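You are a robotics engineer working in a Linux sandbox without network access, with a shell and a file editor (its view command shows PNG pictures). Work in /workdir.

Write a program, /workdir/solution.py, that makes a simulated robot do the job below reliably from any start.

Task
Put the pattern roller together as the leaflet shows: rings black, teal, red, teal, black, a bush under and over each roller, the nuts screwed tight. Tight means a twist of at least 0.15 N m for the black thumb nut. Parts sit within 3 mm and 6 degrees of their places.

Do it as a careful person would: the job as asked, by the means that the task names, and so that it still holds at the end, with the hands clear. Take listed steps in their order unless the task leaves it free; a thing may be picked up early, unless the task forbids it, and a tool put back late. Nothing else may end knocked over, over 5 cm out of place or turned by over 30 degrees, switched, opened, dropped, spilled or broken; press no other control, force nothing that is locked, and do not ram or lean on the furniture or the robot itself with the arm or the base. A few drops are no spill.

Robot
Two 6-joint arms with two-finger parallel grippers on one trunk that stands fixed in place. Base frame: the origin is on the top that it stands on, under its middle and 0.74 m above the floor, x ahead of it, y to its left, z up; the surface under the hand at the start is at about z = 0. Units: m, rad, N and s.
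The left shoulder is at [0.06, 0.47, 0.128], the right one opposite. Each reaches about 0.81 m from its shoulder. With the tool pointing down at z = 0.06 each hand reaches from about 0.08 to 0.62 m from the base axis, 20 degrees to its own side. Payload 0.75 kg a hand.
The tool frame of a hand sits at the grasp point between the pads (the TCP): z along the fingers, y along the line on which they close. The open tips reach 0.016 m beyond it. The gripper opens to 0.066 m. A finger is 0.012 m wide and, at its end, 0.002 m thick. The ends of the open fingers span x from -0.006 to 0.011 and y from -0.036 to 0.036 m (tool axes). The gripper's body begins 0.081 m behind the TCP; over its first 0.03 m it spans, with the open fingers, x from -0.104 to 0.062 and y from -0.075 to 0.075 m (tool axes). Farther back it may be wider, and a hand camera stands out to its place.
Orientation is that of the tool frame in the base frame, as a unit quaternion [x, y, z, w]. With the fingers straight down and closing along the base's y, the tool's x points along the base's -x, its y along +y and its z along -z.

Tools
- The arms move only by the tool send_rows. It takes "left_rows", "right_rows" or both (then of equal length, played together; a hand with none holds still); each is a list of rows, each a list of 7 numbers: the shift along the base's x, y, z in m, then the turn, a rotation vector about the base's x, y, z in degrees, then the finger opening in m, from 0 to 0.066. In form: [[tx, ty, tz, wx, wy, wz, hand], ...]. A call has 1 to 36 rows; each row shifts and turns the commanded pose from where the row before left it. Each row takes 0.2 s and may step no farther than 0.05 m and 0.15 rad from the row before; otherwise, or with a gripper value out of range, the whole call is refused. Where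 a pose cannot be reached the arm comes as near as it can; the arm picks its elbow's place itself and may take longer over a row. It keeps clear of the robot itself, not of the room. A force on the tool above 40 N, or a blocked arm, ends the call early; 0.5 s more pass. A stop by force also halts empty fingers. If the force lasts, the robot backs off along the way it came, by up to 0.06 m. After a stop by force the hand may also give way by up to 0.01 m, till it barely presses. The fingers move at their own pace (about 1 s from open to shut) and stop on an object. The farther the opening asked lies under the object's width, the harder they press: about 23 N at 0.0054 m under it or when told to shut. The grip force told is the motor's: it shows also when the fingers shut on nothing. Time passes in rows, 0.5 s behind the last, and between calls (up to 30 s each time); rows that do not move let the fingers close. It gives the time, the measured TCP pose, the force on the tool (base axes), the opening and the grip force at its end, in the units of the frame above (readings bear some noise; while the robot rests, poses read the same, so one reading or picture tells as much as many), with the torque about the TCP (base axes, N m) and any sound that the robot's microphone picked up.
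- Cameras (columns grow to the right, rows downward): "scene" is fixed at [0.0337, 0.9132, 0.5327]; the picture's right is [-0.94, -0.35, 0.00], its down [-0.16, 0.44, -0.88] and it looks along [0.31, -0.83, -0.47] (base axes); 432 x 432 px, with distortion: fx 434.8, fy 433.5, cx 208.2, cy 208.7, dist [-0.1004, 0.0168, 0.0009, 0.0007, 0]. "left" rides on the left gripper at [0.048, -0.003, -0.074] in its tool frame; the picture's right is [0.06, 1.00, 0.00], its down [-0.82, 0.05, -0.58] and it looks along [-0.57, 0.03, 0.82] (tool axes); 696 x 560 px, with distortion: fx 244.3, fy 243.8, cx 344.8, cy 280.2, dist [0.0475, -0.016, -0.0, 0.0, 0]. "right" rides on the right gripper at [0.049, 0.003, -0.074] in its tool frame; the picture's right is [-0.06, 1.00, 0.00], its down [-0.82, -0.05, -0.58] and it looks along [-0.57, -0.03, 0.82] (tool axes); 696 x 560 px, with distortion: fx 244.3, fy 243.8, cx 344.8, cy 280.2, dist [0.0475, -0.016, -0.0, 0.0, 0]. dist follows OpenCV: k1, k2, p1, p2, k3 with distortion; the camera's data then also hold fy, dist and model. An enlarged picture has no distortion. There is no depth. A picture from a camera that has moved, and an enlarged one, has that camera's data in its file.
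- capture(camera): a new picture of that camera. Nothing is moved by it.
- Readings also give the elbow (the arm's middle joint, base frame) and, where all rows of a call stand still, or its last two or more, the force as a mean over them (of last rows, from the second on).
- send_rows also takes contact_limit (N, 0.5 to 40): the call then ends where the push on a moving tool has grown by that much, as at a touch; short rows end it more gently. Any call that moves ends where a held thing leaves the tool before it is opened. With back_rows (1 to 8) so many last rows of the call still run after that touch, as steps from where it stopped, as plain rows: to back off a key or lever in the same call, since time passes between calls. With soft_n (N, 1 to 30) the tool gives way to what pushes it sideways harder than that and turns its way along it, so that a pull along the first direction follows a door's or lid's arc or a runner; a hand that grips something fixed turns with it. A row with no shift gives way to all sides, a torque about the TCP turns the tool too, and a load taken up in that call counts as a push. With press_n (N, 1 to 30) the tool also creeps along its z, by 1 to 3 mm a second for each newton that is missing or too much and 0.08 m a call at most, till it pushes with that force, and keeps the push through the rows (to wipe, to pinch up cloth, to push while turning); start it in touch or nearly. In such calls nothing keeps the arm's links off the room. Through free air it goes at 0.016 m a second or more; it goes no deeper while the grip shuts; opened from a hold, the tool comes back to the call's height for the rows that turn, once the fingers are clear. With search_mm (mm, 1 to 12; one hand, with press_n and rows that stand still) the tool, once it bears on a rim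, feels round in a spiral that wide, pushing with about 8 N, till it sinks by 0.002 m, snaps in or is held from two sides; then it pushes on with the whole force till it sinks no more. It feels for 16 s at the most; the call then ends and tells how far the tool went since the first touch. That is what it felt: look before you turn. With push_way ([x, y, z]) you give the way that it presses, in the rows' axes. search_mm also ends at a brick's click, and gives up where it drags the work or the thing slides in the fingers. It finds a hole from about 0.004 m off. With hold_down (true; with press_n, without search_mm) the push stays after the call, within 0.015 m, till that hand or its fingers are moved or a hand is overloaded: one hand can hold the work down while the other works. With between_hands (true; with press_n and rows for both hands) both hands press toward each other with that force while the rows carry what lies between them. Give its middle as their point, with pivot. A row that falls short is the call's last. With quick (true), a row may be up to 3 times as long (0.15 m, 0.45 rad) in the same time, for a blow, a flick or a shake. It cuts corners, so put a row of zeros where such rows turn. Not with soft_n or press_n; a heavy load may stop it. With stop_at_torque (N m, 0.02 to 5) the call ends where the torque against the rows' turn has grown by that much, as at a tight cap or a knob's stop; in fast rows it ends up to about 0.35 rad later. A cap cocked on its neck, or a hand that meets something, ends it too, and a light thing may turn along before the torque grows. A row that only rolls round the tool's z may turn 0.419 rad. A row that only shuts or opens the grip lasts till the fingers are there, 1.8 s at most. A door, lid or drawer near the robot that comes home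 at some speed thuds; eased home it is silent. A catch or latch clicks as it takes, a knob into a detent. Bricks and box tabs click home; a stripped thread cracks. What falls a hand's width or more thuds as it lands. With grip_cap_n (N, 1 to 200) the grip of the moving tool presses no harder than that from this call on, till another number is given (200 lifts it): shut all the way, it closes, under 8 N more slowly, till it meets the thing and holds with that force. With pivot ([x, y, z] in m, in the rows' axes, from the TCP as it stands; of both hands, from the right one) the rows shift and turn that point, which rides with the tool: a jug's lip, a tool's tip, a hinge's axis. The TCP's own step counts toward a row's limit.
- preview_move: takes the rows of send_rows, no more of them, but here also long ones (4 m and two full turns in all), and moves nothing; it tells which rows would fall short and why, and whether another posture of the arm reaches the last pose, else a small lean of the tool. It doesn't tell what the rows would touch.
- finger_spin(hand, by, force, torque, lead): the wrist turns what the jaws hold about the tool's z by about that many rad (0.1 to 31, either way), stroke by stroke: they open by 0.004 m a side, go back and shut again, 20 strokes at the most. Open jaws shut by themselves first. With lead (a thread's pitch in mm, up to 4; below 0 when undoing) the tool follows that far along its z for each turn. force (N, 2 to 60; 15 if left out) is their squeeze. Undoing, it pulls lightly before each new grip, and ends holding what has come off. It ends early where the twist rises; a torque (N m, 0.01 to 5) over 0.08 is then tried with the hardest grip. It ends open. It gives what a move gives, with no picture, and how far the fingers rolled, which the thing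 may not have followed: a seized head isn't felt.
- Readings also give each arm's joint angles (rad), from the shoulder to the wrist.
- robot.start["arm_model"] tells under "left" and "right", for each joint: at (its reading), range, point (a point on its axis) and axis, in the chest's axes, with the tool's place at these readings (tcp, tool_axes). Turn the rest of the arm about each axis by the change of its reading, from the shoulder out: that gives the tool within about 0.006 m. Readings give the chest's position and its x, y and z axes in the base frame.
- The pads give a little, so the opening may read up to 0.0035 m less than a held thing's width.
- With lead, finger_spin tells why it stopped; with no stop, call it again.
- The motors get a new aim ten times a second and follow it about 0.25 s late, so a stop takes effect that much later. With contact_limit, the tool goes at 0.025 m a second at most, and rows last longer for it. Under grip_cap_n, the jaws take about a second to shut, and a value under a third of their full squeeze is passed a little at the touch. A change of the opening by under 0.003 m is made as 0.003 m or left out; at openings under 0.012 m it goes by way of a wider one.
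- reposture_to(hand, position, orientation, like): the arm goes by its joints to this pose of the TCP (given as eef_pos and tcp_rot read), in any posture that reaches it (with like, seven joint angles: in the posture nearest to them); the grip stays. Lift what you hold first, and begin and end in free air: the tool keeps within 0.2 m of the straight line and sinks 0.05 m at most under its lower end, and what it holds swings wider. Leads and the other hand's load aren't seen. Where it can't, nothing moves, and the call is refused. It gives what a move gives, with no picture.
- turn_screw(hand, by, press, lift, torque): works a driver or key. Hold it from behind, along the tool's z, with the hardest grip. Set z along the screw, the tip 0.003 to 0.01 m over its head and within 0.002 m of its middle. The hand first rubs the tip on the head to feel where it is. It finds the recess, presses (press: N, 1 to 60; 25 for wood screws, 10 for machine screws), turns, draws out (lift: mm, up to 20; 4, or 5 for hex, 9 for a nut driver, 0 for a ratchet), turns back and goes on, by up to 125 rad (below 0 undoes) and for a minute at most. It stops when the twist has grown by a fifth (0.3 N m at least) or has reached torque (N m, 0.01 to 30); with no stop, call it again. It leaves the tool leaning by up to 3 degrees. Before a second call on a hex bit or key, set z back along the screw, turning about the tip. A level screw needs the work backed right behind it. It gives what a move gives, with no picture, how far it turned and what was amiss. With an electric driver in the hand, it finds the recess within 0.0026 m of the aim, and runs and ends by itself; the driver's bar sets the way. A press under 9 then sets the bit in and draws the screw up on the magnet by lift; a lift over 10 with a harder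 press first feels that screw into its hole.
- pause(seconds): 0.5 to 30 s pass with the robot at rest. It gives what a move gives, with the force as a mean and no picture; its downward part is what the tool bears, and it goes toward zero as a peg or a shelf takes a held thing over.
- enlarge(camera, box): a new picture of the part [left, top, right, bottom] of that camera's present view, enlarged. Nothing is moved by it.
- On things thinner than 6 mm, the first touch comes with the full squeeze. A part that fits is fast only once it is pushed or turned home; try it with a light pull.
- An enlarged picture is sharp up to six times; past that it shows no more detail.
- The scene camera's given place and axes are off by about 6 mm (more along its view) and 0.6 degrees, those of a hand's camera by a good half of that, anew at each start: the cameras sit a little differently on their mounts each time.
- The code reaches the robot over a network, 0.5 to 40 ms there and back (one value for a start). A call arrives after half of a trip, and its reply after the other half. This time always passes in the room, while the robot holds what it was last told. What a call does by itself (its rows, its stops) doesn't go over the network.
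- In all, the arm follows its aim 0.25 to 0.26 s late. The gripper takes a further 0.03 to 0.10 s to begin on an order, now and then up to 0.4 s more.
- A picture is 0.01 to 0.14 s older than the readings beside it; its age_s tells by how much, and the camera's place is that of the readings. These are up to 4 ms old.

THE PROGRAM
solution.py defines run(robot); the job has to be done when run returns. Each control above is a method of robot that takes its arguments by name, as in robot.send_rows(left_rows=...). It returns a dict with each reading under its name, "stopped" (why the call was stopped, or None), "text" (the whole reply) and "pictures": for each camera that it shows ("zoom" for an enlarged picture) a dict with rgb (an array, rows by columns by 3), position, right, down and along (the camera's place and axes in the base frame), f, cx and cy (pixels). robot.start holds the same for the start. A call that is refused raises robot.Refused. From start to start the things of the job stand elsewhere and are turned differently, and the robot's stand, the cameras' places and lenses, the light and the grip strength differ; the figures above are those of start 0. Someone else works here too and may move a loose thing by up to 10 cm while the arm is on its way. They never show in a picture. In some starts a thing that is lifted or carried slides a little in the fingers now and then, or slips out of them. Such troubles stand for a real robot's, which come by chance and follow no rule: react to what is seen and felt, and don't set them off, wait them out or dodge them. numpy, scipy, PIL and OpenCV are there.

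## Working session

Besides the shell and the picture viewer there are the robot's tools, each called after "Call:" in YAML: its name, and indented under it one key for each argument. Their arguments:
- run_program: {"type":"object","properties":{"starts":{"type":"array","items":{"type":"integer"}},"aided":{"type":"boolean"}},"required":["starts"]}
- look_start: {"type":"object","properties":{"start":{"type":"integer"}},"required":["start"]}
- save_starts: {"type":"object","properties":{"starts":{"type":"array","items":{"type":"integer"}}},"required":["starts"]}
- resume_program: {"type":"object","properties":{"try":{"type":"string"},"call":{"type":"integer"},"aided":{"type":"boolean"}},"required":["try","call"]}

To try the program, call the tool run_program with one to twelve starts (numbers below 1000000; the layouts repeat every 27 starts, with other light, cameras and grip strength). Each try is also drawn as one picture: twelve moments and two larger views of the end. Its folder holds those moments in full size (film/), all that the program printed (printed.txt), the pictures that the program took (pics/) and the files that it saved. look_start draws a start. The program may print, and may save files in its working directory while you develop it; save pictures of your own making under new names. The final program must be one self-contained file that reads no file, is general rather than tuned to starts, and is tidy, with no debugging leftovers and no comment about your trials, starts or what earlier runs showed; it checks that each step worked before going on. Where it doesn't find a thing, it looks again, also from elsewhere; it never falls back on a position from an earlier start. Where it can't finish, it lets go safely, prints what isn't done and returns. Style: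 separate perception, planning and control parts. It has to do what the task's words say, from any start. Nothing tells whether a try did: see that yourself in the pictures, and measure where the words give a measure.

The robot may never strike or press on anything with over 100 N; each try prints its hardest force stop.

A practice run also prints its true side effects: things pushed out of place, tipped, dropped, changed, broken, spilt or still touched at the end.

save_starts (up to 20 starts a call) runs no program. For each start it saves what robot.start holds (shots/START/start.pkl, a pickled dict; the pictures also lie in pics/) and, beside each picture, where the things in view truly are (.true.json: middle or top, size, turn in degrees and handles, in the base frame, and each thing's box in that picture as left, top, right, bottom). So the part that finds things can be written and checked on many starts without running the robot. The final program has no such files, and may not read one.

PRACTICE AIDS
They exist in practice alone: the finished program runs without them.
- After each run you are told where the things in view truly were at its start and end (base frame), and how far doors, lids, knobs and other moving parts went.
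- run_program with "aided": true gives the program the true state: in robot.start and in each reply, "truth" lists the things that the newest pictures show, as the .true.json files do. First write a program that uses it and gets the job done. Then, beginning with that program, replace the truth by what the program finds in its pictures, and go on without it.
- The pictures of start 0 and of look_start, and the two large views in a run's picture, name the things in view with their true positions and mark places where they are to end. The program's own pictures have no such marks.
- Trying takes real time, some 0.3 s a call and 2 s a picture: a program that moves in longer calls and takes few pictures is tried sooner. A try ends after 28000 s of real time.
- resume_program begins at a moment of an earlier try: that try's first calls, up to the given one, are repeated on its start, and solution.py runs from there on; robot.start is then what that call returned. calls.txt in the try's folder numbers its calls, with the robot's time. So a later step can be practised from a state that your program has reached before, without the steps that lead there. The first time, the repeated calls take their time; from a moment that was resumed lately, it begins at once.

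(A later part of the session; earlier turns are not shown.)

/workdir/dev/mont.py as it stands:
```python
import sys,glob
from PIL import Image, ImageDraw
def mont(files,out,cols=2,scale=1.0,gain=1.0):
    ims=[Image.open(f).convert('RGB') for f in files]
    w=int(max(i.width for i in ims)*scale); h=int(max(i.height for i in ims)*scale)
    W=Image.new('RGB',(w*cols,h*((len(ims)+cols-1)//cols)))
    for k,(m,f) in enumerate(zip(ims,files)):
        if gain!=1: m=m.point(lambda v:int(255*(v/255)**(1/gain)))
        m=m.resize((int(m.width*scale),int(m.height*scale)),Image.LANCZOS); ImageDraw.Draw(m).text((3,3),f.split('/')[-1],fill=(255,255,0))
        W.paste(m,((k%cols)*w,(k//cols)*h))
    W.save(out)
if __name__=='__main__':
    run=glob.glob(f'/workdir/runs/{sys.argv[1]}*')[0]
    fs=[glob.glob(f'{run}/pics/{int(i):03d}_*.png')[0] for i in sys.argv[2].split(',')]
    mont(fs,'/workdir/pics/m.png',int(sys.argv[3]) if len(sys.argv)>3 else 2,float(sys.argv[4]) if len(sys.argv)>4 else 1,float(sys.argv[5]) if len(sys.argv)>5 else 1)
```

Call:
run_program:
  starts: [223,237,239,241,220,222,216,217,219,224,229,230]

```text
start 223: the program ran to its end; ended at 1406 s after 910 calls; force stops 0; side effects: none; picture: runs/038_start223/film.png
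truly, at the start (base frame, m): white bush middle [0.402, 0.099, 0.019], turned -90.0 degrees; white bush middle [0.389, 0.366, 0.019], turned -52.0 degrees; white bush middle [0.453, 0.452, 0.011], turned -179.0 degrees; foam feed roller middle [0.386, -0.162, 0.062], turned -72.0 degrees; black stripe ring middle [0.33, 0.429, 0.021], turned 168.0 degrees; teal dot ring middle [0.224, 0.059, 0.023], turned -16.0 degrees; red leaf ring middle [0.32, 0.334, 0.032], turned 50.0 degrees; teal dot ring middle [0.178, 0.176, 0.02], turned -17.0 degrees; black stripe ring middle [0.379, 0.162, 0.021], turned -85.0 degrees; roller handle middle [0.265, -0.277, 0.07], turned -90.0 degrees; blue side plate middle [0.455, 0.04, 0.029], turned -90.0 degrees; black thumb nut middle [0.556, -0.278, 0.01], turned 89.0 degrees; black thumb nut middle [0.288, -0.153, 0.024], turned -109.0 degrees; roller cage middle [0.33, 0.04, 0.094], turned -90.0 degrees; roller board middle [0.35, 0.02, 0.027], turned -90.0 degrees; pattern roller leaflet middle [0.636, 0.024, 0.133], turned -88.0 degrees
truly, at the end (base frame, m): foam feed roller middle [0.329, 0.04, 0.098], turned -43.0 degrees; black stripe ring middle [0.329, 0.093, 0.139], turned -140.0 degrees; teal dot ring middle [0.33, 0.093, 0.071], turned -49.0 degrees; red leaf ring middle [0.33, 0.093, 0.098], turned 3.0 degrees; teal dot ring middle [0.329, 0.093, 0.124], turned 103.0 degrees; black stripe ring middle [0.33, 0.093, 0.056], turned -64.0 degrees; roller handle middle [0.329, -0.074, 0.098], turned -90.0 degrees; blue side plate middle [0.33, 0.04, 0.159], turned -90.0 degrees; black thumb nut middle [0.33, -0.013, 0.172], turned -84.0 degrees; black thumb nut middle [0.33, 0.04, 0.171], turned 177.0 degrees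; black thumb nut middle [0.33, 0.093, 0.171], turned -130.0 degrees; cork block middle [0.35, -0.49, 0.014], turned 0.0 degrees; putty tub middle [0.345, -0.575, 0.019], turned -90.0 degrees; chalk box middle [0.35, -0.658, 0.011], turned 0.0 degrees; green t-shirt middle [0.106, -0.715, 0.042], its own corners (two of the hem, then the upper outer ends) [[-0.017, -0.717, 0.004], [0.121, -0.695, 0.001], [0.014, -0.841, 0.002], [0.033, -0.653, 0.001]], the middle of its top edge [0.235, -0.744, 0.004], 13% lying open; red scrap tray middle [0.155, 0.735, 0.018], turned -90.0 degrees
thumb nut, end rod: the thumb nut can't be gripped where it lies
thumb nut, square post: the thumb nut isn't where it was
The pattern roller is assembled.

start 237: the program ran to its end; ended at 1410 s after 897 calls; force stops 0; side effects: none; picture: runs/038_start237/film.png
truly, at the start (base frame, m): white bush middle [0.396, 0.047, 0.019], turned -25.0 degrees; white bush middle [0.512, 0.367, 0.019], turned 160.0 degrees; white bush middle [0.403, 0.313, 0.019], turned -23.0 degrees; white bush middle [0.293, 0.435, 0.019], turned -158.0 degrees; foam feed roller middle [0.482, -0.168, 0.062], turned 121.0 degrees; black stripe ring middle [0.441, 0.41, 0.021], turned -179.0 degrees; teal dot ring middle [0.233, 0.069, 0.023], turned -141.0 degrees; red leaf ring middle [0.277, 0.215, 0.032], turned 11.0 degrees; teal dot ring middle [0.181, 0.353, 0.021], turned -40.0 degrees; black stripe ring middle [0.402, 0.197, 0.021], turned -10.0 degrees; roller handle middle [0.265, -0.277, 0.07], turned -90.0 degrees; blue side plate middle [0.455, 0.04, 0.029], turned -90.0 degrees; black thumb nut middle [0.528, -0.238, 0.01], turned -19.0 degrees; black thumb nut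 middle [0.325, -0.251, 0.024], turned 12.0 degrees; black thumb nut middle [0.35, -0.205, 0.024], turned -163.0 degrees; cork block middle [0.35, -0.49, 0.014], turned 0.0 degrees
truly, at the end (base frame, m): foam feed roller middle [0.329, 0.041, 0.098], turned -168.0 degrees; black stripe ring middle [0.33, 0.094, 0.139], turned 66.0 degrees; teal dot ring middle [0.33, 0.093, 0.071], turned -127.0 degrees; red leaf ring middle [0.33, 0.093, 0.098], turned 60.0 degrees; teal dot ring middle [0.33, 0.093, 0.124], turned 111.0 degrees; black stripe ring middle [0.331, 0.094, 0.056], turned -51.0 degrees; roller handle middle [0.329, -0.074, 0.098], turned -90.0 degrees; blue side plate middle [0.331, 0.04, 0.159], turned -90.0 degrees; black thumb nut middle [0.33, -0.013, 0.172], turned -44.0 degrees; black thumb nut middle [0.33, 0.093, 0.172], turned -82.0 degrees; black thumb nut middle [0.33, 0.04, 0.172], turned -128.0 degrees; cork block middle [0.35, -0.49, 0.014], turned 0.0 degrees; putty tub middle [0.345, -0.575, 0.019], turned -90.0 degrees; chalk box middle [0.35, -0.658, 0.011], turned 0.0 degrees; green t-shirt middle [0.106, -0.715, 0.042], its own corners (two of the hem, then the upper outer ends) [[-0.017, -0.717, 0.004], [0.121, -0.695, 0.001], [0.014, -0.841, 0.002], [0.033, -0.653, 0.001]], the middle of its top edge [0.235, -0.745, 0.004], 13% lying open; red scrap tray middle [0.155, 0.735, 0.018], turned -90.0 degrees
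white bush, end rod: the white bush can't be made out in the fingers
white bush, end rod: the white bush can't be made out in the fingers
The pattern roller is assembled.

start 239: the program ran to its end; ended at 1430 s after 924 calls; force stops 0; side effects: none; picture: runs/038_start239/film.png
truly, at the start (base frame, m): white bush middle [0.399, 0.051, 0.019], turned 84.0 degrees; white bush middle [0.494, 0.425, 0.019], turned -133.0 degrees; white bush middle [0.329, 0.378, 0.019], turned 88.0 degrees; white bush middle [0.396, 0.401, 0.019], turned 48.0 degrees; foam feed roller middle [0.336, -0.165, 0.062], turned 179.0 degrees; black stripe ring middle [0.396, 0.3, 0.021], turned 86.0 degrees; teal dot ring middle [0.265, 0.21, 0.023], turned -90.0 degrees; red leaf ring middle [0.187, 0.233, 0.032], turned 41.0 degrees; teal dot ring middle [0.252, 0.074, 0.023], turned -90.0 degrees; black stripe ring middle [0.381, 0.196, 0.021], turned 49.0 degrees; roller handle middle [0.265, -0.277, 0.07], turned -90.0 degrees; blue side plate middle [0.455, 0.04, 0.029], turned -90.0 degrees; black thumb nut middle [0.337, -0.449, 0.012], turned 80.0 degrees; black thumb nut middle [0.368, -0.241, 0.024], turned 89.0 degrees; roller cage middle [0.33, 0.04, 0.094], turned -90.0 degrees; roller board middle [0.35, 0.02, 0.027], turned -90.0 degrees
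truly, at the end (base frame, m): white bush middle [0.33, 0.093, 0.15], turned 14.0 degrees; foam feed roller middle [0.331, 0.04, 0.098], turned 163.0 degrees; black stripe ring middle [0.33, 0.093, 0.056], turned 133.0 degrees; teal dot ring middle [0.33, 0.093, 0.124], turned -106.0 degrees; red leaf ring middle [0.33, 0.093, 0.098], turned 54.0 degrees; teal dot ring middle [0.33, 0.093, 0.071], turned -126.0 degrees; black stripe ring middle [0.33, 0.093, 0.139], turned -62.0 degrees; roller handle middle [0.329, -0.074, 0.098], turned -90.0 degrees; blue side plate middle [0.33, 0.04, 0.159], turned -90.0 degrees; black thumb nut middle [0.33, 0.093, 0.171], turned -54.0 degrees; black thumb nut middle [0.33, -0.013, 0.172], turned 89.0 degrees; black thumb nut middle [0.33, 0.04, 0.171], turned 142.0 degrees; cork block middle [0.35, -0.49, 0.014], turned 0.0 degrees; putty tub middle [0.345, -0.575, 0.019], turned -90.0 degrees; chalk box middle [0.35, -0.658, 0.011], turned 0.0 degrees; green t-shirt middle [0.106, -0.715, 0.042], its own corners (two of the hem, then the upper outer ends) [[-0.017, -0.717, 0.004], [0.121, -0.695, 0.001], [0.014, -0.841, 0.002], [0.033, -0.653, 0.001]], the middle of its top edge [0.235, -0.744, 0.004], 13% lying open
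black ring, end rod: the black ring isn't where it was
black ring, end rod: the black ring isn't where it was
The pattern roller is assembled.

start 241: the program ran to its end; ended at 1337 s after 889 calls; force stops 0; side effects: none; picture: runs/038_start241/film.png
truly, at the start (base frame, m): white bush middle [0.5, 0.032, 0.019], turned -13.0 degrees; white bush middle [0.527, 0.325, 0.005], turned 112.0 degrees; white bush middle [0.435, 0.322, 0.019], turned 54.0 degrees; white bush middle [0.22, 0.411, 0.019], turned 12.0 degrees; foam feed roller middle [0.49, -0.09, 0.062], turned 90.0 degrees; black stripe ring middle [0.42, 0.411, 0.021], turned 2.0 degrees; teal dot ring middle [0.255, 0.29, 0.023], turned 94.0 degrees; red leaf ring middle [0.365, 0.34, 0.032], turned -90.0 degrees; teal dot ring middle [0.214, 0.106, 0.023], turned -21.0 degrees; black stripe ring middle [0.357, 0.212, 0.021], turned 53.0 degrees; roller handle middle [0.203, -0.219, 0.063], turned 3.0 degrees; blue side plate middle [0.455, 0.04, 0.029], turned -90.0 degrees; black thumb nut middle [0.463, -0.24, 0.024], turned 32.0 degrees; black thumb nut middle [0.149, -0.276, 0.01], turned 41.0 degrees; black thumb nut middle [0.338, -0.244, 0.024], turned 28.0 degrees; roller cage middle [0.33, 0.04, 0.094], turned -90.0 degrees
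truly, at the end (base frame, m): foam feed roller middle [0.33, 0.04, 0.098], turned 135.0 degrees; black stripe ring middle [0.33, 0.093, 0.139], turned -59.0 degrees; teal dot ring middle [0.33, 0.093, 0.124], turned 67.0 degrees; red leaf ring middle [0.33, 0.092, 0.098], turned -142.0 degrees; teal dot ring middle [0.33, 0.093, 0.071], turned -54.0 degrees; black stripe ring middle [0.33, 0.093, 0.056], turned 2.0 degrees; roller handle middle [0.329, -0.074, 0.098], turned -90.0 degrees; blue side plate middle [0.33, 0.04, 0.159], turned -90.0 degrees; black thumb nut middle [0.33, 0.093, 0.171], turned -22.0 degrees; black thumb nut middle [0.33, -0.013, 0.172], turned -147.0 degrees; black thumb nut middle [0.33, 0.04, 0.171], turned -122.0 degrees; cork block middle [0.35, -0.49, 0.014], turned 0.0 degrees; putty tub middle [0.345, -0.575, 0.019], turned -90.0 degrees; chalk box middle [0.35, -0.658, 0.011], turned 0.0 degrees; green t-shirt middle [0.106, -0.715, 0.042], its own corners (two of the hem, then the upper outer ends) [[-0.017, -0.717, 0.004], [0.121, -0.695, 0.001], [0.014, -0.841, 0.002], [0.033, -0.653, 0.001]], the middle of its top edge [0.235, -0.745, 0.004], 13% lying open; red scrap tray middle [0.155, 0.735, 0.018], turned -90.0 degrees
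The pattern roller is assembled.

start 220: the program ran to its end; ended at 861 s after 439 calls; force stops 0; side effects: none; picture: runs/038_start220/film.png
truly, at the start (base frame, m): white bush middle [0.341, 0.181, 0.019], turned 83.0 degrees; white bush middle [0.358, 0.405, 0.019], turned 2.0 degrees; white bush middle [0.451, 0.327, 0.019], turned -147.0 degrees; white bush middle [0.418, 0.266, 0.019], turned 9.0 degrees; foam feed roller middle [0.367, -0.137, 0.062], turned -26.0 degrees; black stripe ring middle [0.212, 0.411, 0.021], turned 76.0 degrees; teal dot ring middle [0.195, 0.161, 0.023], turned 13.0 degrees; red leaf ring middle [0.317, 0.296, 0.032], turned -161.0 degrees; teal dot ring middle [0.197, 0.291, 0.023], turned 104.0 degrees; black stripe ring middle [0.444, 0.196, 0.021], turned -23.0 degrees; roller handle middle [0.265, -0.277, 0.07], turned -90.0 degrees; blue side plate middle [0.455, 0.04, 0.029], turned -90.0 degrees; black thumb nut middle [0.557, -0.379, 0.01], turned -10.0 degrees; black thumb nut middle [0.394, -0.426, 0.01], turned -91.0 degrees; black thumb nut middle [0.329, -0.208, 0.024], turned -35.0 degrees; roller cage middle [0.33, 0.04, 0.094], turned -90.0 degrees
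truly, at the end (base frame, m): white bush middle [0.329, 0.04, 0.151], turned -87.0 degrees; white bush middle [0.329, 0.093, 0.15], turned 167.0 degrees; foam feed roller middle [0.329, 0.04, 0.098], turned -25.0 degrees; black stripe ring middle [0.329, 0.093, 0.139], turned 151.0 degrees; teal dot ring middle [0.329, 0.093, 0.071], turned -16.0 degrees; red leaf ring middle [0.33, 0.093, 0.098], turned 153.0 degrees; teal dot ring middle [0.329, 0.093, 0.124], turned 87.0 degrees; black stripe ring middle [0.33, 0.093, 0.056], turned -72.0 degrees; roller handle middle [0.33, -0.074, 0.098], turned -90.0 degrees; blue side plate middle [0.415, 0.05, 0.024], turned -90.0 degrees; black thumb nut middle [0.329, -0.208, 0.024], turned -35.0 degrees; cork block middle [0.35, -0.49, 0.014], turned 0.0 degrees; putty tub middle [0.345, -0.575, 0.019], turned -90.0 degrees; chalk box middle [0.35, -0.658, 0.011], turned 0.0 degrees; green t-shirt middle [0.106, -0.715, 0.042], its own corners (two of the hem, then the upper outer ends) [[-0.017, -0.717, 0.004], [0.121, -0.695, 0.001], [0.014, -0.841, 0.002], [0.033, -0.653, 0.001]], the middle of its top edge [0.235, -0.745, 0.004], 13% lying open; red scrap tray middle [0.155, 0.735, 0.018], turned -90.0 degrees
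red ring, end rod: the red ring isn't where it was
red ring, end rod: the red ring isn't where it was
side plate, middle rod: the right arm was held up: stopped in row 10 (right hand): the held thing left the tool; the commanded pose is now the measured one
side plate, middle rod: the side plate can't be gripped where it lies
side plate, middle rod: the side plate can't be gripped where it lies
side plate, middle rod: the side plate can't be gripped where it lies
side plate, middle rod: the side plate can't be gripped where it lies
side plate, middle rod: the side plate can't be gripped where it lies
side plate, middle rod: the side plate can't be gripped where it lies
side plate, middle rod: the side plate can't be gripped where it lies
side plate, middle rod: the side plate can't be gripped where it lies
side plate, middle rod: the side plate can't be gripped where it lies
side plate, middle rod: the side plate can't be gripped where it lies
side plate, middle rod: the side plate can't be gripped where it lies
Stopped because one step kept failing (side plate, middle rod). Not done: side plate (middle rod), thumb nut (middle rod), thumb nut (end rod), thumb nut (square post).

start 222: the program ran to its end; ended at 1391 s after 922 calls; force stops 0; side effects: none; picture: runs/038_start222/film.png
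truly, at the start (base frame, m): white bush middle [0.388, 0.054, 0.019], turned -74.0 degrees; white bush middle [0.334, 0.419, 0.019], turned -131.0 degrees; white bush middle [0.39, 0.421, 0.019], turned 165.0 degrees; white bush middle [0.502, 0.374, 0.019], turned -133.0 degrees; foam feed roller middle [0.487, -0.161, 0.062], turned 106.0 degrees; black stripe ring middle [0.265, 0.435, 0.021], turned 170.0 degrees; teal dot ring middle [0.255, 0.301, 0.023], turned -131.0 degrees; red leaf ring middle [0.365, 0.34, 0.032], turned -90.0 degrees; teal dot ring middle [0.171, 0.116, 0.018], turned -66.0 degrees; black stripe ring middle [0.479, 0.236, 0.021], turned -106.0 degrees; roller handle middle [0.265, -0.277, 0.07], turned -90.0 degrees; blue side plate middle [0.455, 0.04, 0.029], turned -90.0 degrees; black thumb nut middle [0.571, -0.376, 0.012], turned -139.0 degrees; black thumb nut middle [0.42, -0.313, 0.024], turned 69.0 degrees; black thumb nut middle [0.169, -0.206, 0.01], turned -29.0 degrees; roller cage middle [0.33, 0.04, 0.094], turned -90.0 degrees
truly, at the end (base frame, m): foam feed roller middle [0.329, 0.04, 0.098], turned 164.0 degrees; black stripe ring middle [0.331, 0.093, 0.139], turned 111.0 degrees; teal dot ring middle [0.331, 0.093, 0.124], turned -138.0 degrees; red leaf ring middle [0.331, 0.092, 0.098], turned -124.0 degrees; teal dot ring middle [0.331, 0.092, 0.071], turned 33.0 degrees; black stripe ring middle [0.331, 0.092, 0.056], turned -143.0 degrees; roller handle middle [0.329, -0.074, 0.098], turned -90.0 degrees; blue side plate middle [0.33, 0.04, 0.159], turned -91.0 degrees; black thumb nut middle [0.33, -0.013, 0.172], turned -92.0 degrees; black thumb nut middle [0.33, 0.093, 0.171], turned -180.0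 degrees; black thumb nut middle [0.33, 0.04, 0.171], turned -111.0 degrees; cork block middle [0.35, -0.49, 0.014], turned 0.0 degrees; putty tub middle [0.345, -0.575, 0.019], turned -90.0 degrees; chalk box middle [0.35, -0.658, 0.011], turned 0.0 degrees; green t-shirt middle [0.106, -0.715, 0.042], its own corners (two of the hem, then the upper outer ends) [[-0.017, -0.717, 0.004], [0.121, -0.695, 0.001], [0.014, -0.841, 0.002], [0.033, -0.653, 0.001]], the middle of its top edge [0.235, -0.745, 0.004], 13% lying open; red scrap tray middle [0.155, 0.735, 0.018], turned -90.0 degrees
white bush, middle rod: the white bush isn't where it was
white bush, middle rod: the white bush isn't where it was
white bush, middle rod: the white bush didn't go on
going over the nuts: the fingers missed the thumb nut
The pattern roller is assembled.

start 216: the program ran to its end; ended at 1243 s after 815 calls; force stops 0; side effects: none; picture: runs/038_start216/film.png
truly, at the start (base frame, m): white bush middle [0.393, -0.004, 0.019], turned 148.0 degrees; white bush middle [0.355, 0.406, 0.019], turned -112.0 degrees; white bush middle [0.501, 0.457, 0.005], turned -108.0 degrees; white bush middle [0.42, 0.379, 0.019], turned 115.0 degrees; foam feed roller middle [0.414, -0.148, 0.062], turned -103.0 degrees; black stripe ring middle [0.487, 0.304, 0.021], turned -96.0 degrees; teal dot ring middle [0.267, 0.365, 0.023], turned -97.0 degrees; red leaf ring middle [0.162, 0.222, 0.026], turned -87.0 degrees; teal dot ring middle [0.219, 0.292, 0.023], turned 94.0 degrees; black stripe ring middle [0.393, 0.232, 0.021], turned 59.0 degrees; roller handle middle [0.265, -0.277, 0.07], turned -90.0 degrees; blue side plate middle [0.455, 0.04, 0.029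], turned -90.0 degrees; black thumb nut middle [0.489, -0.26, 0.024], turned -22.0 degrees; black thumb nut middle [0.3, -0.157, 0.024], turned 112.0 degrees; black thumb nut middle [0.412, -0.254, 0.024], turned 128.0 degrees; roller cage middle [0.33, 0.04, 0.094], turned -90.0 degrees
truly, at the end (base frame, m): foam feed roller middle [0.33, 0.04, 0.098], turned -60.0 degrees; black stripe ring middle [0.331, 0.093, 0.056], turned -178.0 degrees; teal dot ring middle [0.33, 0.093, 0.124], turned -158.0 degrees; red leaf ring middle [0.33, 0.093, 0.098], turned 30.0 degrees; teal dot ring middle [0.33, 0.094, 0.071], turned 179.0 degrees; black stripe ring middle [0.33, 0.093, 0.139], turned 28.0 degrees; roller handle middle [0.33, -0.074, 0.098], turned -90.0 degrees; blue side plate middle [0.331, 0.04, 0.159], turned -91.0 degrees; black thumb nut middle [0.33, -0.013, 0.172], turned 163.0 degrees; black thumb nut middle [0.33, 0.04, 0.172], turned -12.0 degrees; black thumb nut middle [0.33, 0.093, 0.172], turned -163.0 degrees; cork block middle [0.35, -0.49, 0.014], turned 0.0 degrees; putty tub middle [0.345, -0.575, 0.019], turned -90.0 degrees; chalk box middle [0.35, -0.658, 0.011], turned 0.0 degrees; green t-shirt middle [0.106, -0.715, 0.042], its own corners (two of the hem, then the upper outer ends) [[-0.017, -0.717, 0.004], [0.121, -0.695, 0.001], [0.014, -0.841, 0.002], [0.033, -0.653, 0.001]], the middle of its top edge [0.235, -0.745, 0.004], 13% lying open; red scrap tray middle [0.155, 0.735, 0.018], turned -90.0 degrees
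The pattern roller is assembled.

start 217: the program ran to its end; ended at 1360 s after 915 calls; force stops 0; side effects: none; picture: runs/038_start217/film.png
truly, at the start (base frame, m): white bush middle [0.479, 0.224, 0.019], turned -75.0 degrees; white bush middle [0.522, 0.311, 0.012], turned 112.0 degrees; white bush middle [0.483, 0.438, 0.019], turned -59.0 degrees; white bush middle [0.33, 0.424, 0.019], turned -29.0 degrees; foam feed roller middle [0.342, -0.091, 0.062], turned 70.0 degrees; black stripe ring middle [0.205, 0.436, 0.021], turned 54.0 degrees; teal dot ring middle [0.177, 0.145, 0.02], turned 35.0 degrees; red leaf ring middle [0.281, 0.172, 0.032], turned 142.0 degrees; teal dot ring middle [0.357, 0.27, 0.023], turned -95.0 degrees; black stripe ring middle [0.371, 0.193, 0.021], turned -178.0 degrees; roller handle middle [0.198, -0.188, 0.043], turned -47.0 degrees; blue side plate middle [0.455, 0.04, 0.029], turned -90.0 degrees; black thumb nut middle [0.53, -0.36, 0.01], turned 15.0 degrees; black thumb nut middle [0.404, -0.303, 0.024], turned -82.0 degrees; black thumb nut middle [0.354, -0.377, 0.024], turned -154.0 degrees; cork block middle [0.35, -0.49, 0.014], turned 0.0 degrees
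truly, at the end (base frame, m): foam feed roller middle [0.33, 0.04, 0.098], turned 111.0 degrees; black stripe ring middle [0.33, 0.093, 0.139], turned 158.0 degrees; teal dot ring middle [0.329, 0.094, 0.071], turned 138.0 degrees; red leaf ring middle [0.331, 0.093, 0.098], turned 127.0 degrees; teal dot ring middle [0.33, 0.093, 0.124], turned -113.0 degrees; black stripe ring middle [0.33, 0.094, 0.056], turned 147.0 degrees; roller handle middle [0.329, -0.074, 0.098], turned -90.0 degrees; blue side plate middle [0.33, 0.04, 0.159], turned -91.0 degrees; black thumb nut middle [0.33, -0.013, 0.172], turned -140.0 degrees; black thumb nut middle [0.33, 0.093, 0.171], turned -47.0 degrees; black thumb nut middle [0.33, 0.04, 0.171], turned -98.0 degrees; cork block middle [0.35, -0.49, 0.014], turned 0.0 degrees; putty tub middle [0.345, -0.575, 0.019], turned -90.0 degrees; chalk box middle [0.35, -0.658, 0.011], turned 0.0 degrees; green t-shirt middle [0.106, -0.715, 0.042], its own corners (two of the hem, then the upper outer ends) [[-0.017, -0.717, 0.004], [0.121, -0.695, 0.001], [0.014, -0.841, 0.002], [0.033, -0.653, 0.001]], the middle of its top edge [0.235, -0.745, 0.004], 13% lying open; red scrap tray middle [0.155, 0.735, 0.018], turned -90.0 degrees
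thumb nut, middle rod: the thumb nut isn't where it was
The pattern roller is assembled.

start 219: the program ran to its end; ended at 1276 s after 858 calls; force stops 0; side effects: none; picture: runs/038_start219/film.png
truly, at the start (base frame, m): white bush middle [0.414, 0.088, 0.019], turned 17.0 degrees; white bush middle [0.424, 0.284, 0.019], turned -135.0 degrees; white bush middle [0.527, 0.353, 0.005], turned -19.0 degrees; foam feed roller middle [0.393, -0.066, 0.062], turned 1.0 degrees; black stripe ring middle [0.209, 0.418, 0.021], turned 79.0 degrees; teal dot ring middle [0.206, 0.159, 0.023], turned 123.0 degrees; red leaf ring middle [0.167, 0.258, 0.027], turned -10.0 degrees; teal dot ring middle [0.273, 0.266, 0.023], turned 21.0 degrees; black stripe ring middle [0.344, 0.17, 0.021], turned -132.0 degrees; roller handle middle [0.265, -0.277, 0.07], turned -90.0 degrees; blue side plate middle [0.455, 0.04, 0.029], turned -90.0 degrees; black thumb nut middle [0.475, -0.319, 0.024], turned -79.0 degrees; black thumb nut middle [0.196, -0.255, 0.024], turned -68.0 degrees; black thumb nut middle [0.129, -0.147, 0.012], turned -140.0 degrees; roller cage middle [0.33, 0.04, 0.094], turned -90.0 degrees; roller board middle [0.35, 0.02, 0.027], turned -90.0 degrees
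truly, at the end (base frame, m): foam feed roller middle [0.331, 0.04, 0.098], turned 20.0 degrees; black stripe ring middle [0.33, 0.093, 0.139], turned -172.0 degrees; teal dot ring middle [0.33, 0.092, 0.071], turned 94.0 degrees; red leaf ring middle [0.33, 0.093, 0.098], turned 112.0 degrees; teal dot ring middle [0.33, 0.093, 0.124], turned 9.0 degrees; black stripe ring middle [0.33, 0.093, 0.056], turned 172.0 degrees; roller handle middle [0.33, -0.074, 0.098], turned -90.0 degrees; blue side plate middle [0.33, 0.04, 0.159], turned -90.0 degrees; black thumb nut middle [0.33, -0.013, 0.172], turned 75.0 degrees; black thumb nut middle [0.33, 0.093, 0.171], turned -55.0 degrees; black thumb nut middle [0.33, 0.04, 0.171], turned 43.0 degrees; cork block middle [0.35, -0.49, 0.014], turned 0.0 degrees; putty tub middle [0.345, -0.575, 0.019], turned -90.0 degrees; chalk box middle [0.35, -0.658, 0.011], turned 0.0 degrees; green t-shirt middle [0.106, -0.715, 0.042], its own corners (two of the hem, then the upper outer ends) [[-0.017, -0.717, 0.004], [0.121, -0.695, 0.001], [0.014, -0.841, 0.002], [0.033, -0.653, 0.001]], the middle of its top edge [0.235, -0.744, 0.004], 13% lying open; red scrap tray middle [0.155, 0.735, 0.018], turned -90.0 degrees
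The pattern roller is assembled.

start 224: the program ran to its end; ended at 1381 s after 883 calls; force stops 0; side effects: none; picture: runs/038_start224/film.png
truly, at the start (base frame, m): white bush middle [0.423, -0.014, 0.019], turned -175.0 degrees; white bush middle [0.47, 0.396, 0.019], turned 147.0 degrees; white bush middle [0.415, 0.272, 0.019], turned -5.0 degrees; white bush middle [0.373, 0.41, 0.019], turned -42.0 degrees; foam feed roller middle [0.488, -0.209, 0.062], turned 117.0 degrees; black stripe ring middle [0.215, 0.366, 0.021], turned 135.0 degrees; teal dot ring middle [0.2, 0.218, 0.023], turned -173.0 degrees; red leaf ring middle [0.247, 0.046, 0.032], turned 62.0 degrees; teal dot ring middle [0.312, 0.249, 0.023], turned 89.0 degrees; black stripe ring middle [0.406, 0.158, 0.021], turned 53.0 degrees; roller handle middle [0.181, -0.093, 0.036], turned 86.0 degrees; blue side plate middle [0.469, 0.026, 0.029], turned -90.0 degrees; black thumb nut middle [0.521, -0.327, 0.024], turned 170.0 degrees; black thumb nut middle [0.366, -0.334, 0.024], turned 126.0 degrees; black thumb nut middle [0.3, -0.403, 0.024], turned 174.0 degrees; roller cage middle [0.344, 0.026, 0.094], turned -90.0 degrees
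truly, at the end (base frame, m): foam feed roller middle [0.344, 0.025, 0.098], turned -179.0 degrees; black stripe ring middle [0.344, 0.079, 0.139], turned 52.0 degrees; teal dot ring middle [0.344, 0.079, 0.071], turned -71.0 degrees; red leaf ring middle [0.344, 0.079, 0.098], turned 79.0 degrees; teal dot ring middle [0.344, 0.079, 0.124], turned 75.0 degrees; black stripe ring middle [0.345, 0.079, 0.056], turned 137.0 degrees; roller handle middle [0.343, -0.088, 0.098], turned -90.0 degrees; blue side plate middle [0.344, 0.026, 0.159], turned -91.0 degrees; black thumb nut middle [0.345, 0.079, 0.171], turned -101.0 degrees; black thumb nut middle [0.344, 0.026, 0.171], turned 122.0 degrees; black thumb nut middle [0.344, -0.027, 0.172], turned 115.0 degrees; cork block middle [0.35, -0.49, 0.014], turned 0.0 degrees; putty tub middle [0.345, -0.575, 0.019], turned -90.0 degrees; chalk box middle [0.35, -0.658, 0.011], turned 0.0 degrees; green t-shirt middle [0.106, -0.715, 0.042], its own corners (two of the hem, then the upper outer ends) [[-0.017, -0.717, 0.004], [0.121, -0.695, 0.001], [0.014, -0.841, 0.002], [0.033, -0.653, 0.001]], the middle of its top edge [0.235, -0.745, 0.004], 13% lying open; red scrap tray middle [0.155, 0.735, 0.018], turned -90.0 degrees
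The pattern roller is assembled.

start 229: the program ran to its end; ended at 1555 s after 1012 calls; force stops 0; side effects: none; picture: runs/038_start229/film.png
truly, at the start (base frame, m): white bush middle [0.338, 0.228, 0.019], turned 82.0 degrees; white bush middle [0.499, 0.271, 0.019], turned 148.0 degrees; white bush middle [0.448, 0.325, 0.019], turned 127.0 degrees; white bush middle [0.372, 0.413, 0.019], turned -29.0 degrees; foam feed roller middle [0.343, -0.106, 0.062], turned -176.0 degrees; black stripe ring middle [0.45, 0.392, 0.021], turned -110.0 degrees; teal dot ring middle [0.266, 0.34, 0.023], turned -128.0 degrees; red leaf ring middle [0.172, 0.293, 0.028], turned -35.0 degrees; teal dot ring middle [0.177, 0.119, 0.02], turned -164.0 degrees; black stripe ring middle [0.4, 0.172, 0.021], turned 18.0 degrees; roller handle middle [0.265, -0.277, 0.07], turned -90.0 degrees; blue side plate middle [0.455, 0.04, 0.029], turned -90.0 degrees; black thumb nut middle [0.492, -0.36, 0.024], turned -23.0 degrees; black thumb nut middle [0.318, -0.437, 0.01], turned 162.0 degrees; black thumb nut middle [0.246, -0.163, 0.024], turned 25.0 degrees; cork block middle [0.35, -0.49, 0.014], turned 0.0 degrees
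truly, at the end (base frame, m): foam feed roller middle [0.329, 0.04, 0.098], turned 101.0 degrees; black stripe ring middle [0.331, 0.093, 0.139], turned -158.0 degrees; teal dot ring middle [0.331, 0.093, 0.124], turned -162.0 degrees; red leaf ring middle [0.331, 0.092, 0.098], turned 80.0 degrees; teal dot ring middle [0.331, 0.093, 0.071], turned -60.0 degrees; black stripe ring middle [0.331, 0.093, 0.056], turned 23.0 degrees; roller handle middle [0.329, -0.074, 0.098], turned -90.0 degrees; blue side plate middle [0.33, 0.04, 0.159], turned -90.0 degrees; black thumb nut middle [0.33, 0.04, 0.171], turned 69.0 degrees; black thumb nut middle [0.33, 0.093, 0.171], turned -43.0 degrees; black thumb nut middle [0.33, -0.013, 0.172], turned 33.0 degrees; cork block middle [0.35, -0.49, 0.014], turned 0.0 degrees; putty tub middle [0.345, -0.575, 0.019], turned -90.0 degrees; chalk box middle [0.35, -0.658, 0.011], turned 0.0 degrees; green t-shirt middle [0.106, -0.715, 0.042], its own corners (two of the hem, then the upper outer ends) [[-0.017, -0.717, 0.004], [0.121, -0.695, 0.001], [0.014, -0.841, 0.002], [0.033, -0.653, 0.001]], the middle of its top edge [0.235, -0.745, 0.004], 13% lying open; red scrap tray middle [0.155, 0.735, 0.018], turned -90.0 degrees
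thumb nut, middle rod: the thumb nut has missed its stud
thumb nut, middle rod: the thumb nut has missed its stud
thumb nut, end rod: the thumb nut isn't where it was
The pattern roller is assembled.

start 230: the program ran to its end; ended at 1245 s after 832 calls; force stops 0; side effects: none; picture: runs/038_start230/film.png
truly, at the start (base frame, m): white bush middle [0.475, -0.064, 0.019], turned -112.0 degrees; white bush middle [0.445, 0.402, 0.019], turned -45.0 degrees; white bush middle [0.212, 0.438, 0.019], turned 120.0 degrees; white bush middle [0.419, 0.264, 0.019], turned -4.0 degrees; foam feed roller middle [0.413, -0.081, 0.062], turned 129.0 degrees; black stripe ring middle [0.229, 0.378, 0.021], turned -180.0 degrees; teal dot ring middle [0.271, 0.244, 0.023], turned 106.0 degrees; red leaf ring middle [0.205, 0.066, 0.032], turned 10.0 degrees; teal dot ring middle [0.178, 0.245, 0.02], turned 138.0 degrees; black stripe ring middle [0.382, 0.203, 0.021], turned -91.0 degrees; roller handle middle [0.265, -0.277, 0.07], turned -90.0 degrees; blue side plate middle [0.455, 0.04, 0.029], turned -90.0 degrees; black thumb nut middle [0.512, -0.324, 0.024], turned -53.0 degrees; black thumb nut middle [0.377, -0.284, 0.024], turned -136.0 degrees; black thumb nut middle [0.172, -0.26, 0.015], turned 107.0 degrees; roller cage middle [0.33, 0.04, 0.094], turned -90.0 degrees
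truly, at the end (base frame, m): foam feed roller middle [0.33, 0.039, 0.098], turned 83.0 degrees; black stripe ring middle [0.331, 0.093, 0.139], turned 144.0 degrees; teal dot ring middle [0.331, 0.093, 0.124], turned 103.0 degrees; red leaf ring middle [0.331, 0.092, 0.098], turned 27.0 degrees; teal dot ring middle [0.331, 0.092, 0.071], turned -112.0 degrees; black stripe ring middle [0.331, 0.093, 0.056], turned -136.0 degrees; roller handle middle [0.329, -0.074, 0.098], turned -90.0 degrees; blue side plate middle [0.331, 0.041, 0.159], turned -91.0 degrees; black thumb nut middle [0.33, -0.013, 0.172], turned 136.0 degrees; black thumb nut middle [0.33, 0.04, 0.172], turned -24.0 degrees; black thumb nut middle [0.33, 0.093, 0.172], turned -115.0 degrees; cork block middle [0.35, -0.49, 0.014], turned 0.0 degrees; putty tub middle [0.345, -0.575, 0.019], turned -90.0 degrees; chalk box middle [0.35, -0.658, 0.011], turned 0.0 degrees; green t-shirt middle [0.106, -0.715, 0.042], its own corners (two of the hem, then the upper outer ends) [[-0.017, -0.717, 0.004], [0.121, -0.695, 0.001], [0.014, -0.841, 0.002], [0.033, -0.653, 0.001]], the middle of its top edge [0.235, -0.744, 0.004], 13% lying open; red scrap tray middle [0.155, 0.735, 0.018], turned -90.0 degrees
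white bush, end rod: the left hand can't reach there
The pattern roller is assembled.
```

```bash
cd /workdir && ls runs/038_start220 runs/038_start220/film && ls runs/038_start220/pics | wc -l && tail -60 runs/038_start220/calls.txt | cut -c1-220
```

```text
runs/038_start220:
calls.txt
film
film.png
pics
printed.txt
solution.py

runs/038_start220/film:
00_0s.png
01_29s.png
02_65s.png
03_99s.png
04_162s.png
05_204s.png
06_273s.png
07_338s.png
08_421s.png
09_525s.png
10_690s.png
11_861s.png
272
380 642.7 s send_rows
381 648.1 s send_rows
382 648.1 s capture
383 648.5 s enlarge
384 649.6 s send_rows
385 655.8 s send_rows
386 655.8 s enlarge
387 657.4 s send_rows
388 658.9 s send_rows
389 660.3 s send_rows
390 661.7 s send_rows
391 663.1 s send_rows
392 663.1 s enlarge
393 666.7 s send_rows
394 671.8 s send_rows
395 672.6 s reposture_to
396 673.7 s send_rows
397 674.7 s send_rows
398 676.9 s send_rows
399 676.9 s capture
400 679.2 s send_rows
401 679.2 s capture
402 683.6 s send_rows
403 683.7 s capture
404 690.1 s send_rows
405 690.2 s capture
406 694.1 s send_rows
407 694.2 s capture
408 694.7 s enlarge
409 709.1 s send_rows
410 709.1 s capture
411 709.6 s enlarge
412 723.7 s send_rows
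413 723.8 s capture
414 724.3 s enlarge
415 738.6 s send_rows
416 738.6 s capture
417 739.2 s enlarge
418 753.5 s send_rows
419 753.5 s capture
420 754.1 s enlarge
421 768.2 s send_rows
422 768.2 s capture
423 768.8 s enlarge
424 783.2 s send_rows
425 783.2 s capture
426 783.8 s enlarge
427 798.3 s send_rows
428 798.3 s capture
429 798.8 s enlarge
430 813.2 s send_rows
431 813.2 s capture
432 813.8 s enlarge
433 827.8 s send_rows
434 827.8 s capture
435 828.3 s enlarge
436 842.4 s send_rows
437 842.4 s capture
438 843.0 s enlarge
439 861.3 s send_rows
```

View /workdir/runs/038_start220/film.png

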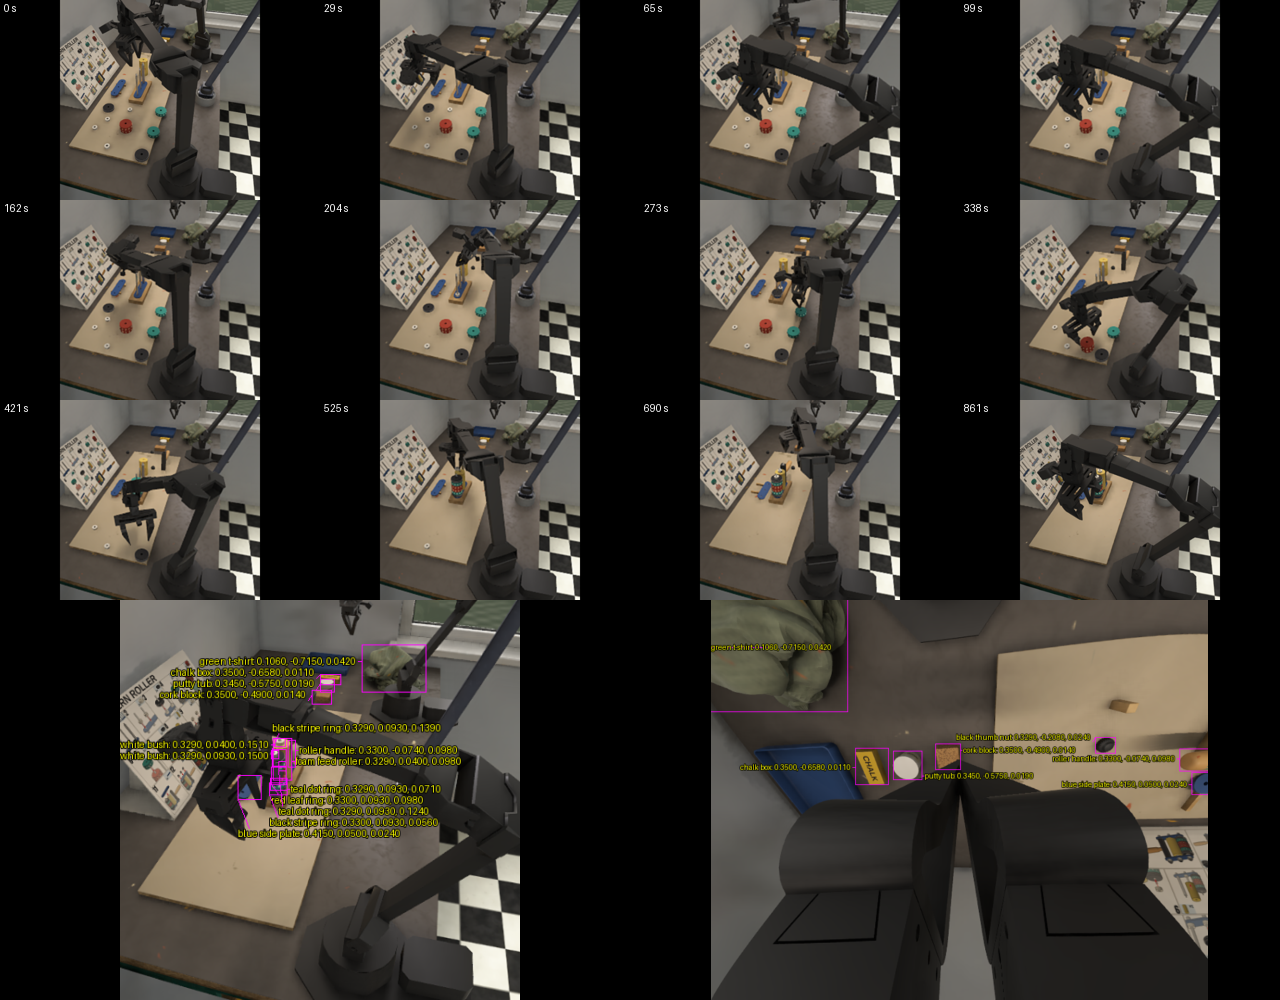

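```bash
cd /workdir && sed -n 365,400p runs/038_start220/calls.txt; ls runs/038_start220/pics | tail -60 | grep png | tr '\n' ' '; cat dev/mv.py
```

```text
365 620.9 s send_rows
366 622.4 s send_rows
367 623.9 s send_rows
368 625.5 s send_rows
369 627.0 s send_rows
370 628.7 s send_rows
371 630.1 s send_rows
372 631.4 s send_rows
373 632.8 s send_rows
374 634.1 s send_rows
375 635.0 s send_rows
376 636.0 s send_rows
377 636.9 s send_rows
378 641.3 s send_rows
379 641.4 s enlarge
380 642.7 s send_rows
381 648.1 s send_rows
382 648.1 s capture
383 648.5 s enlarge
384 649.6 s send_rows
385 655.8 s send_rows
386 655.8 s enlarge
387 657.4 s send_rows
388 658.9 s send_rows
389 660.3 s send_rows
390 661.7 s send_rows
391 663.1 s send_rows
392 663.1 s enlarge
393 666.7 s send_rows
394 671.8 s send_rows
395 672.6 s reposture_to
396 673.7 s send_rows
397 674.7 s send_rows
398 676.9 s send_rows
399 676.9 s capture
400 679.2 s send_rows
423_right.png 424_zoom.png 428_zoom.png 434_zoom.png 441_left.png 443_left.png 445_left.png 448_left.png 450_left.png 451_zoom.png 453_left.png 454_zoom.png 456_left.png 457_zoom.png 460_left.png 461_zoom.png 463_left.png 464_zoom.png 466_left.png 467_zoom.png 470_left.png 471_zoom.png 473_left.png 474_zoom.png 476_left.png 477_zoom.png 480_left.png 481_zoom.png 483_left.png 484_zoom.png "mv.py RUN idx,idx cols scale gain : montage of the program's pictures with the best fits drawn"
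import sys; sys.path.insert(0,'/workdir/dev')
from lab import *
from mont import mont
def loadpic(path):
    P=json.load(open(path[:-4]+'.json')); P['rgb']=np.array(Image.open(path).convert('RGB')); return P
def files_of(run): return [f for f in sorted(glob.glob(run+'/pics/*.png'),key=lambda f:int(os.path.basename(f).split('_')[0])) if not os.path.basename(f).startswith('000_')]
def getview(run,n,V):
    v=View(loadpic(files_of(run)[-len(V):][n-1])); d=V[n]; v.T=d['T']; v.q=d['q']; v.opening=d['opening']; Fingers(v.opening).mask(v,v.T@inverse(d['mount'])); v.info=d; return v
if __name__=='__main__':
    run=sorted(glob.glob(f'/workdir/runs/{sys.argv[1]}*'))[0]; V,F=pickle.load(open(run+'/views.pkl','rb')); fs=[]; os.makedirs('/tmp/o',exist_ok=True)
    for n in map(int,sys.argv[2].split(',')):
        v=getview(run,abs(n),V); img=(255*(v.rgb/255)**.7).astype(np.uint8)
        for key,(sc,c,T,T0) in [x for x in F.get(n,{}).items() if x[0][0] in SHAPES]:
            img=draw(v,SHAPES[key[0]],v.T@T,img); u=np.clip(v.project(apply(v.T@T,[0,0,0])),20,(640,540)).astype(int); cv2.putText(img,'%s %.2f'%(key[0][:3],sc),tuple(map(int,u)),0,.55,(0,255,255),2)
        fs.append(f'/tmp/o/p{n}.png'); Image.fromarray(img).save(fs[-1])
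    mont(fs,'/workdir/pics/m.png',int(sys.argv[3]) if len(sys.argv)>3 else 3,float(sys.argv[4]) if len(sys.argv)>4 else .7,float(sys.argv[5]) if len(sys.argv)>5 else 1)
```

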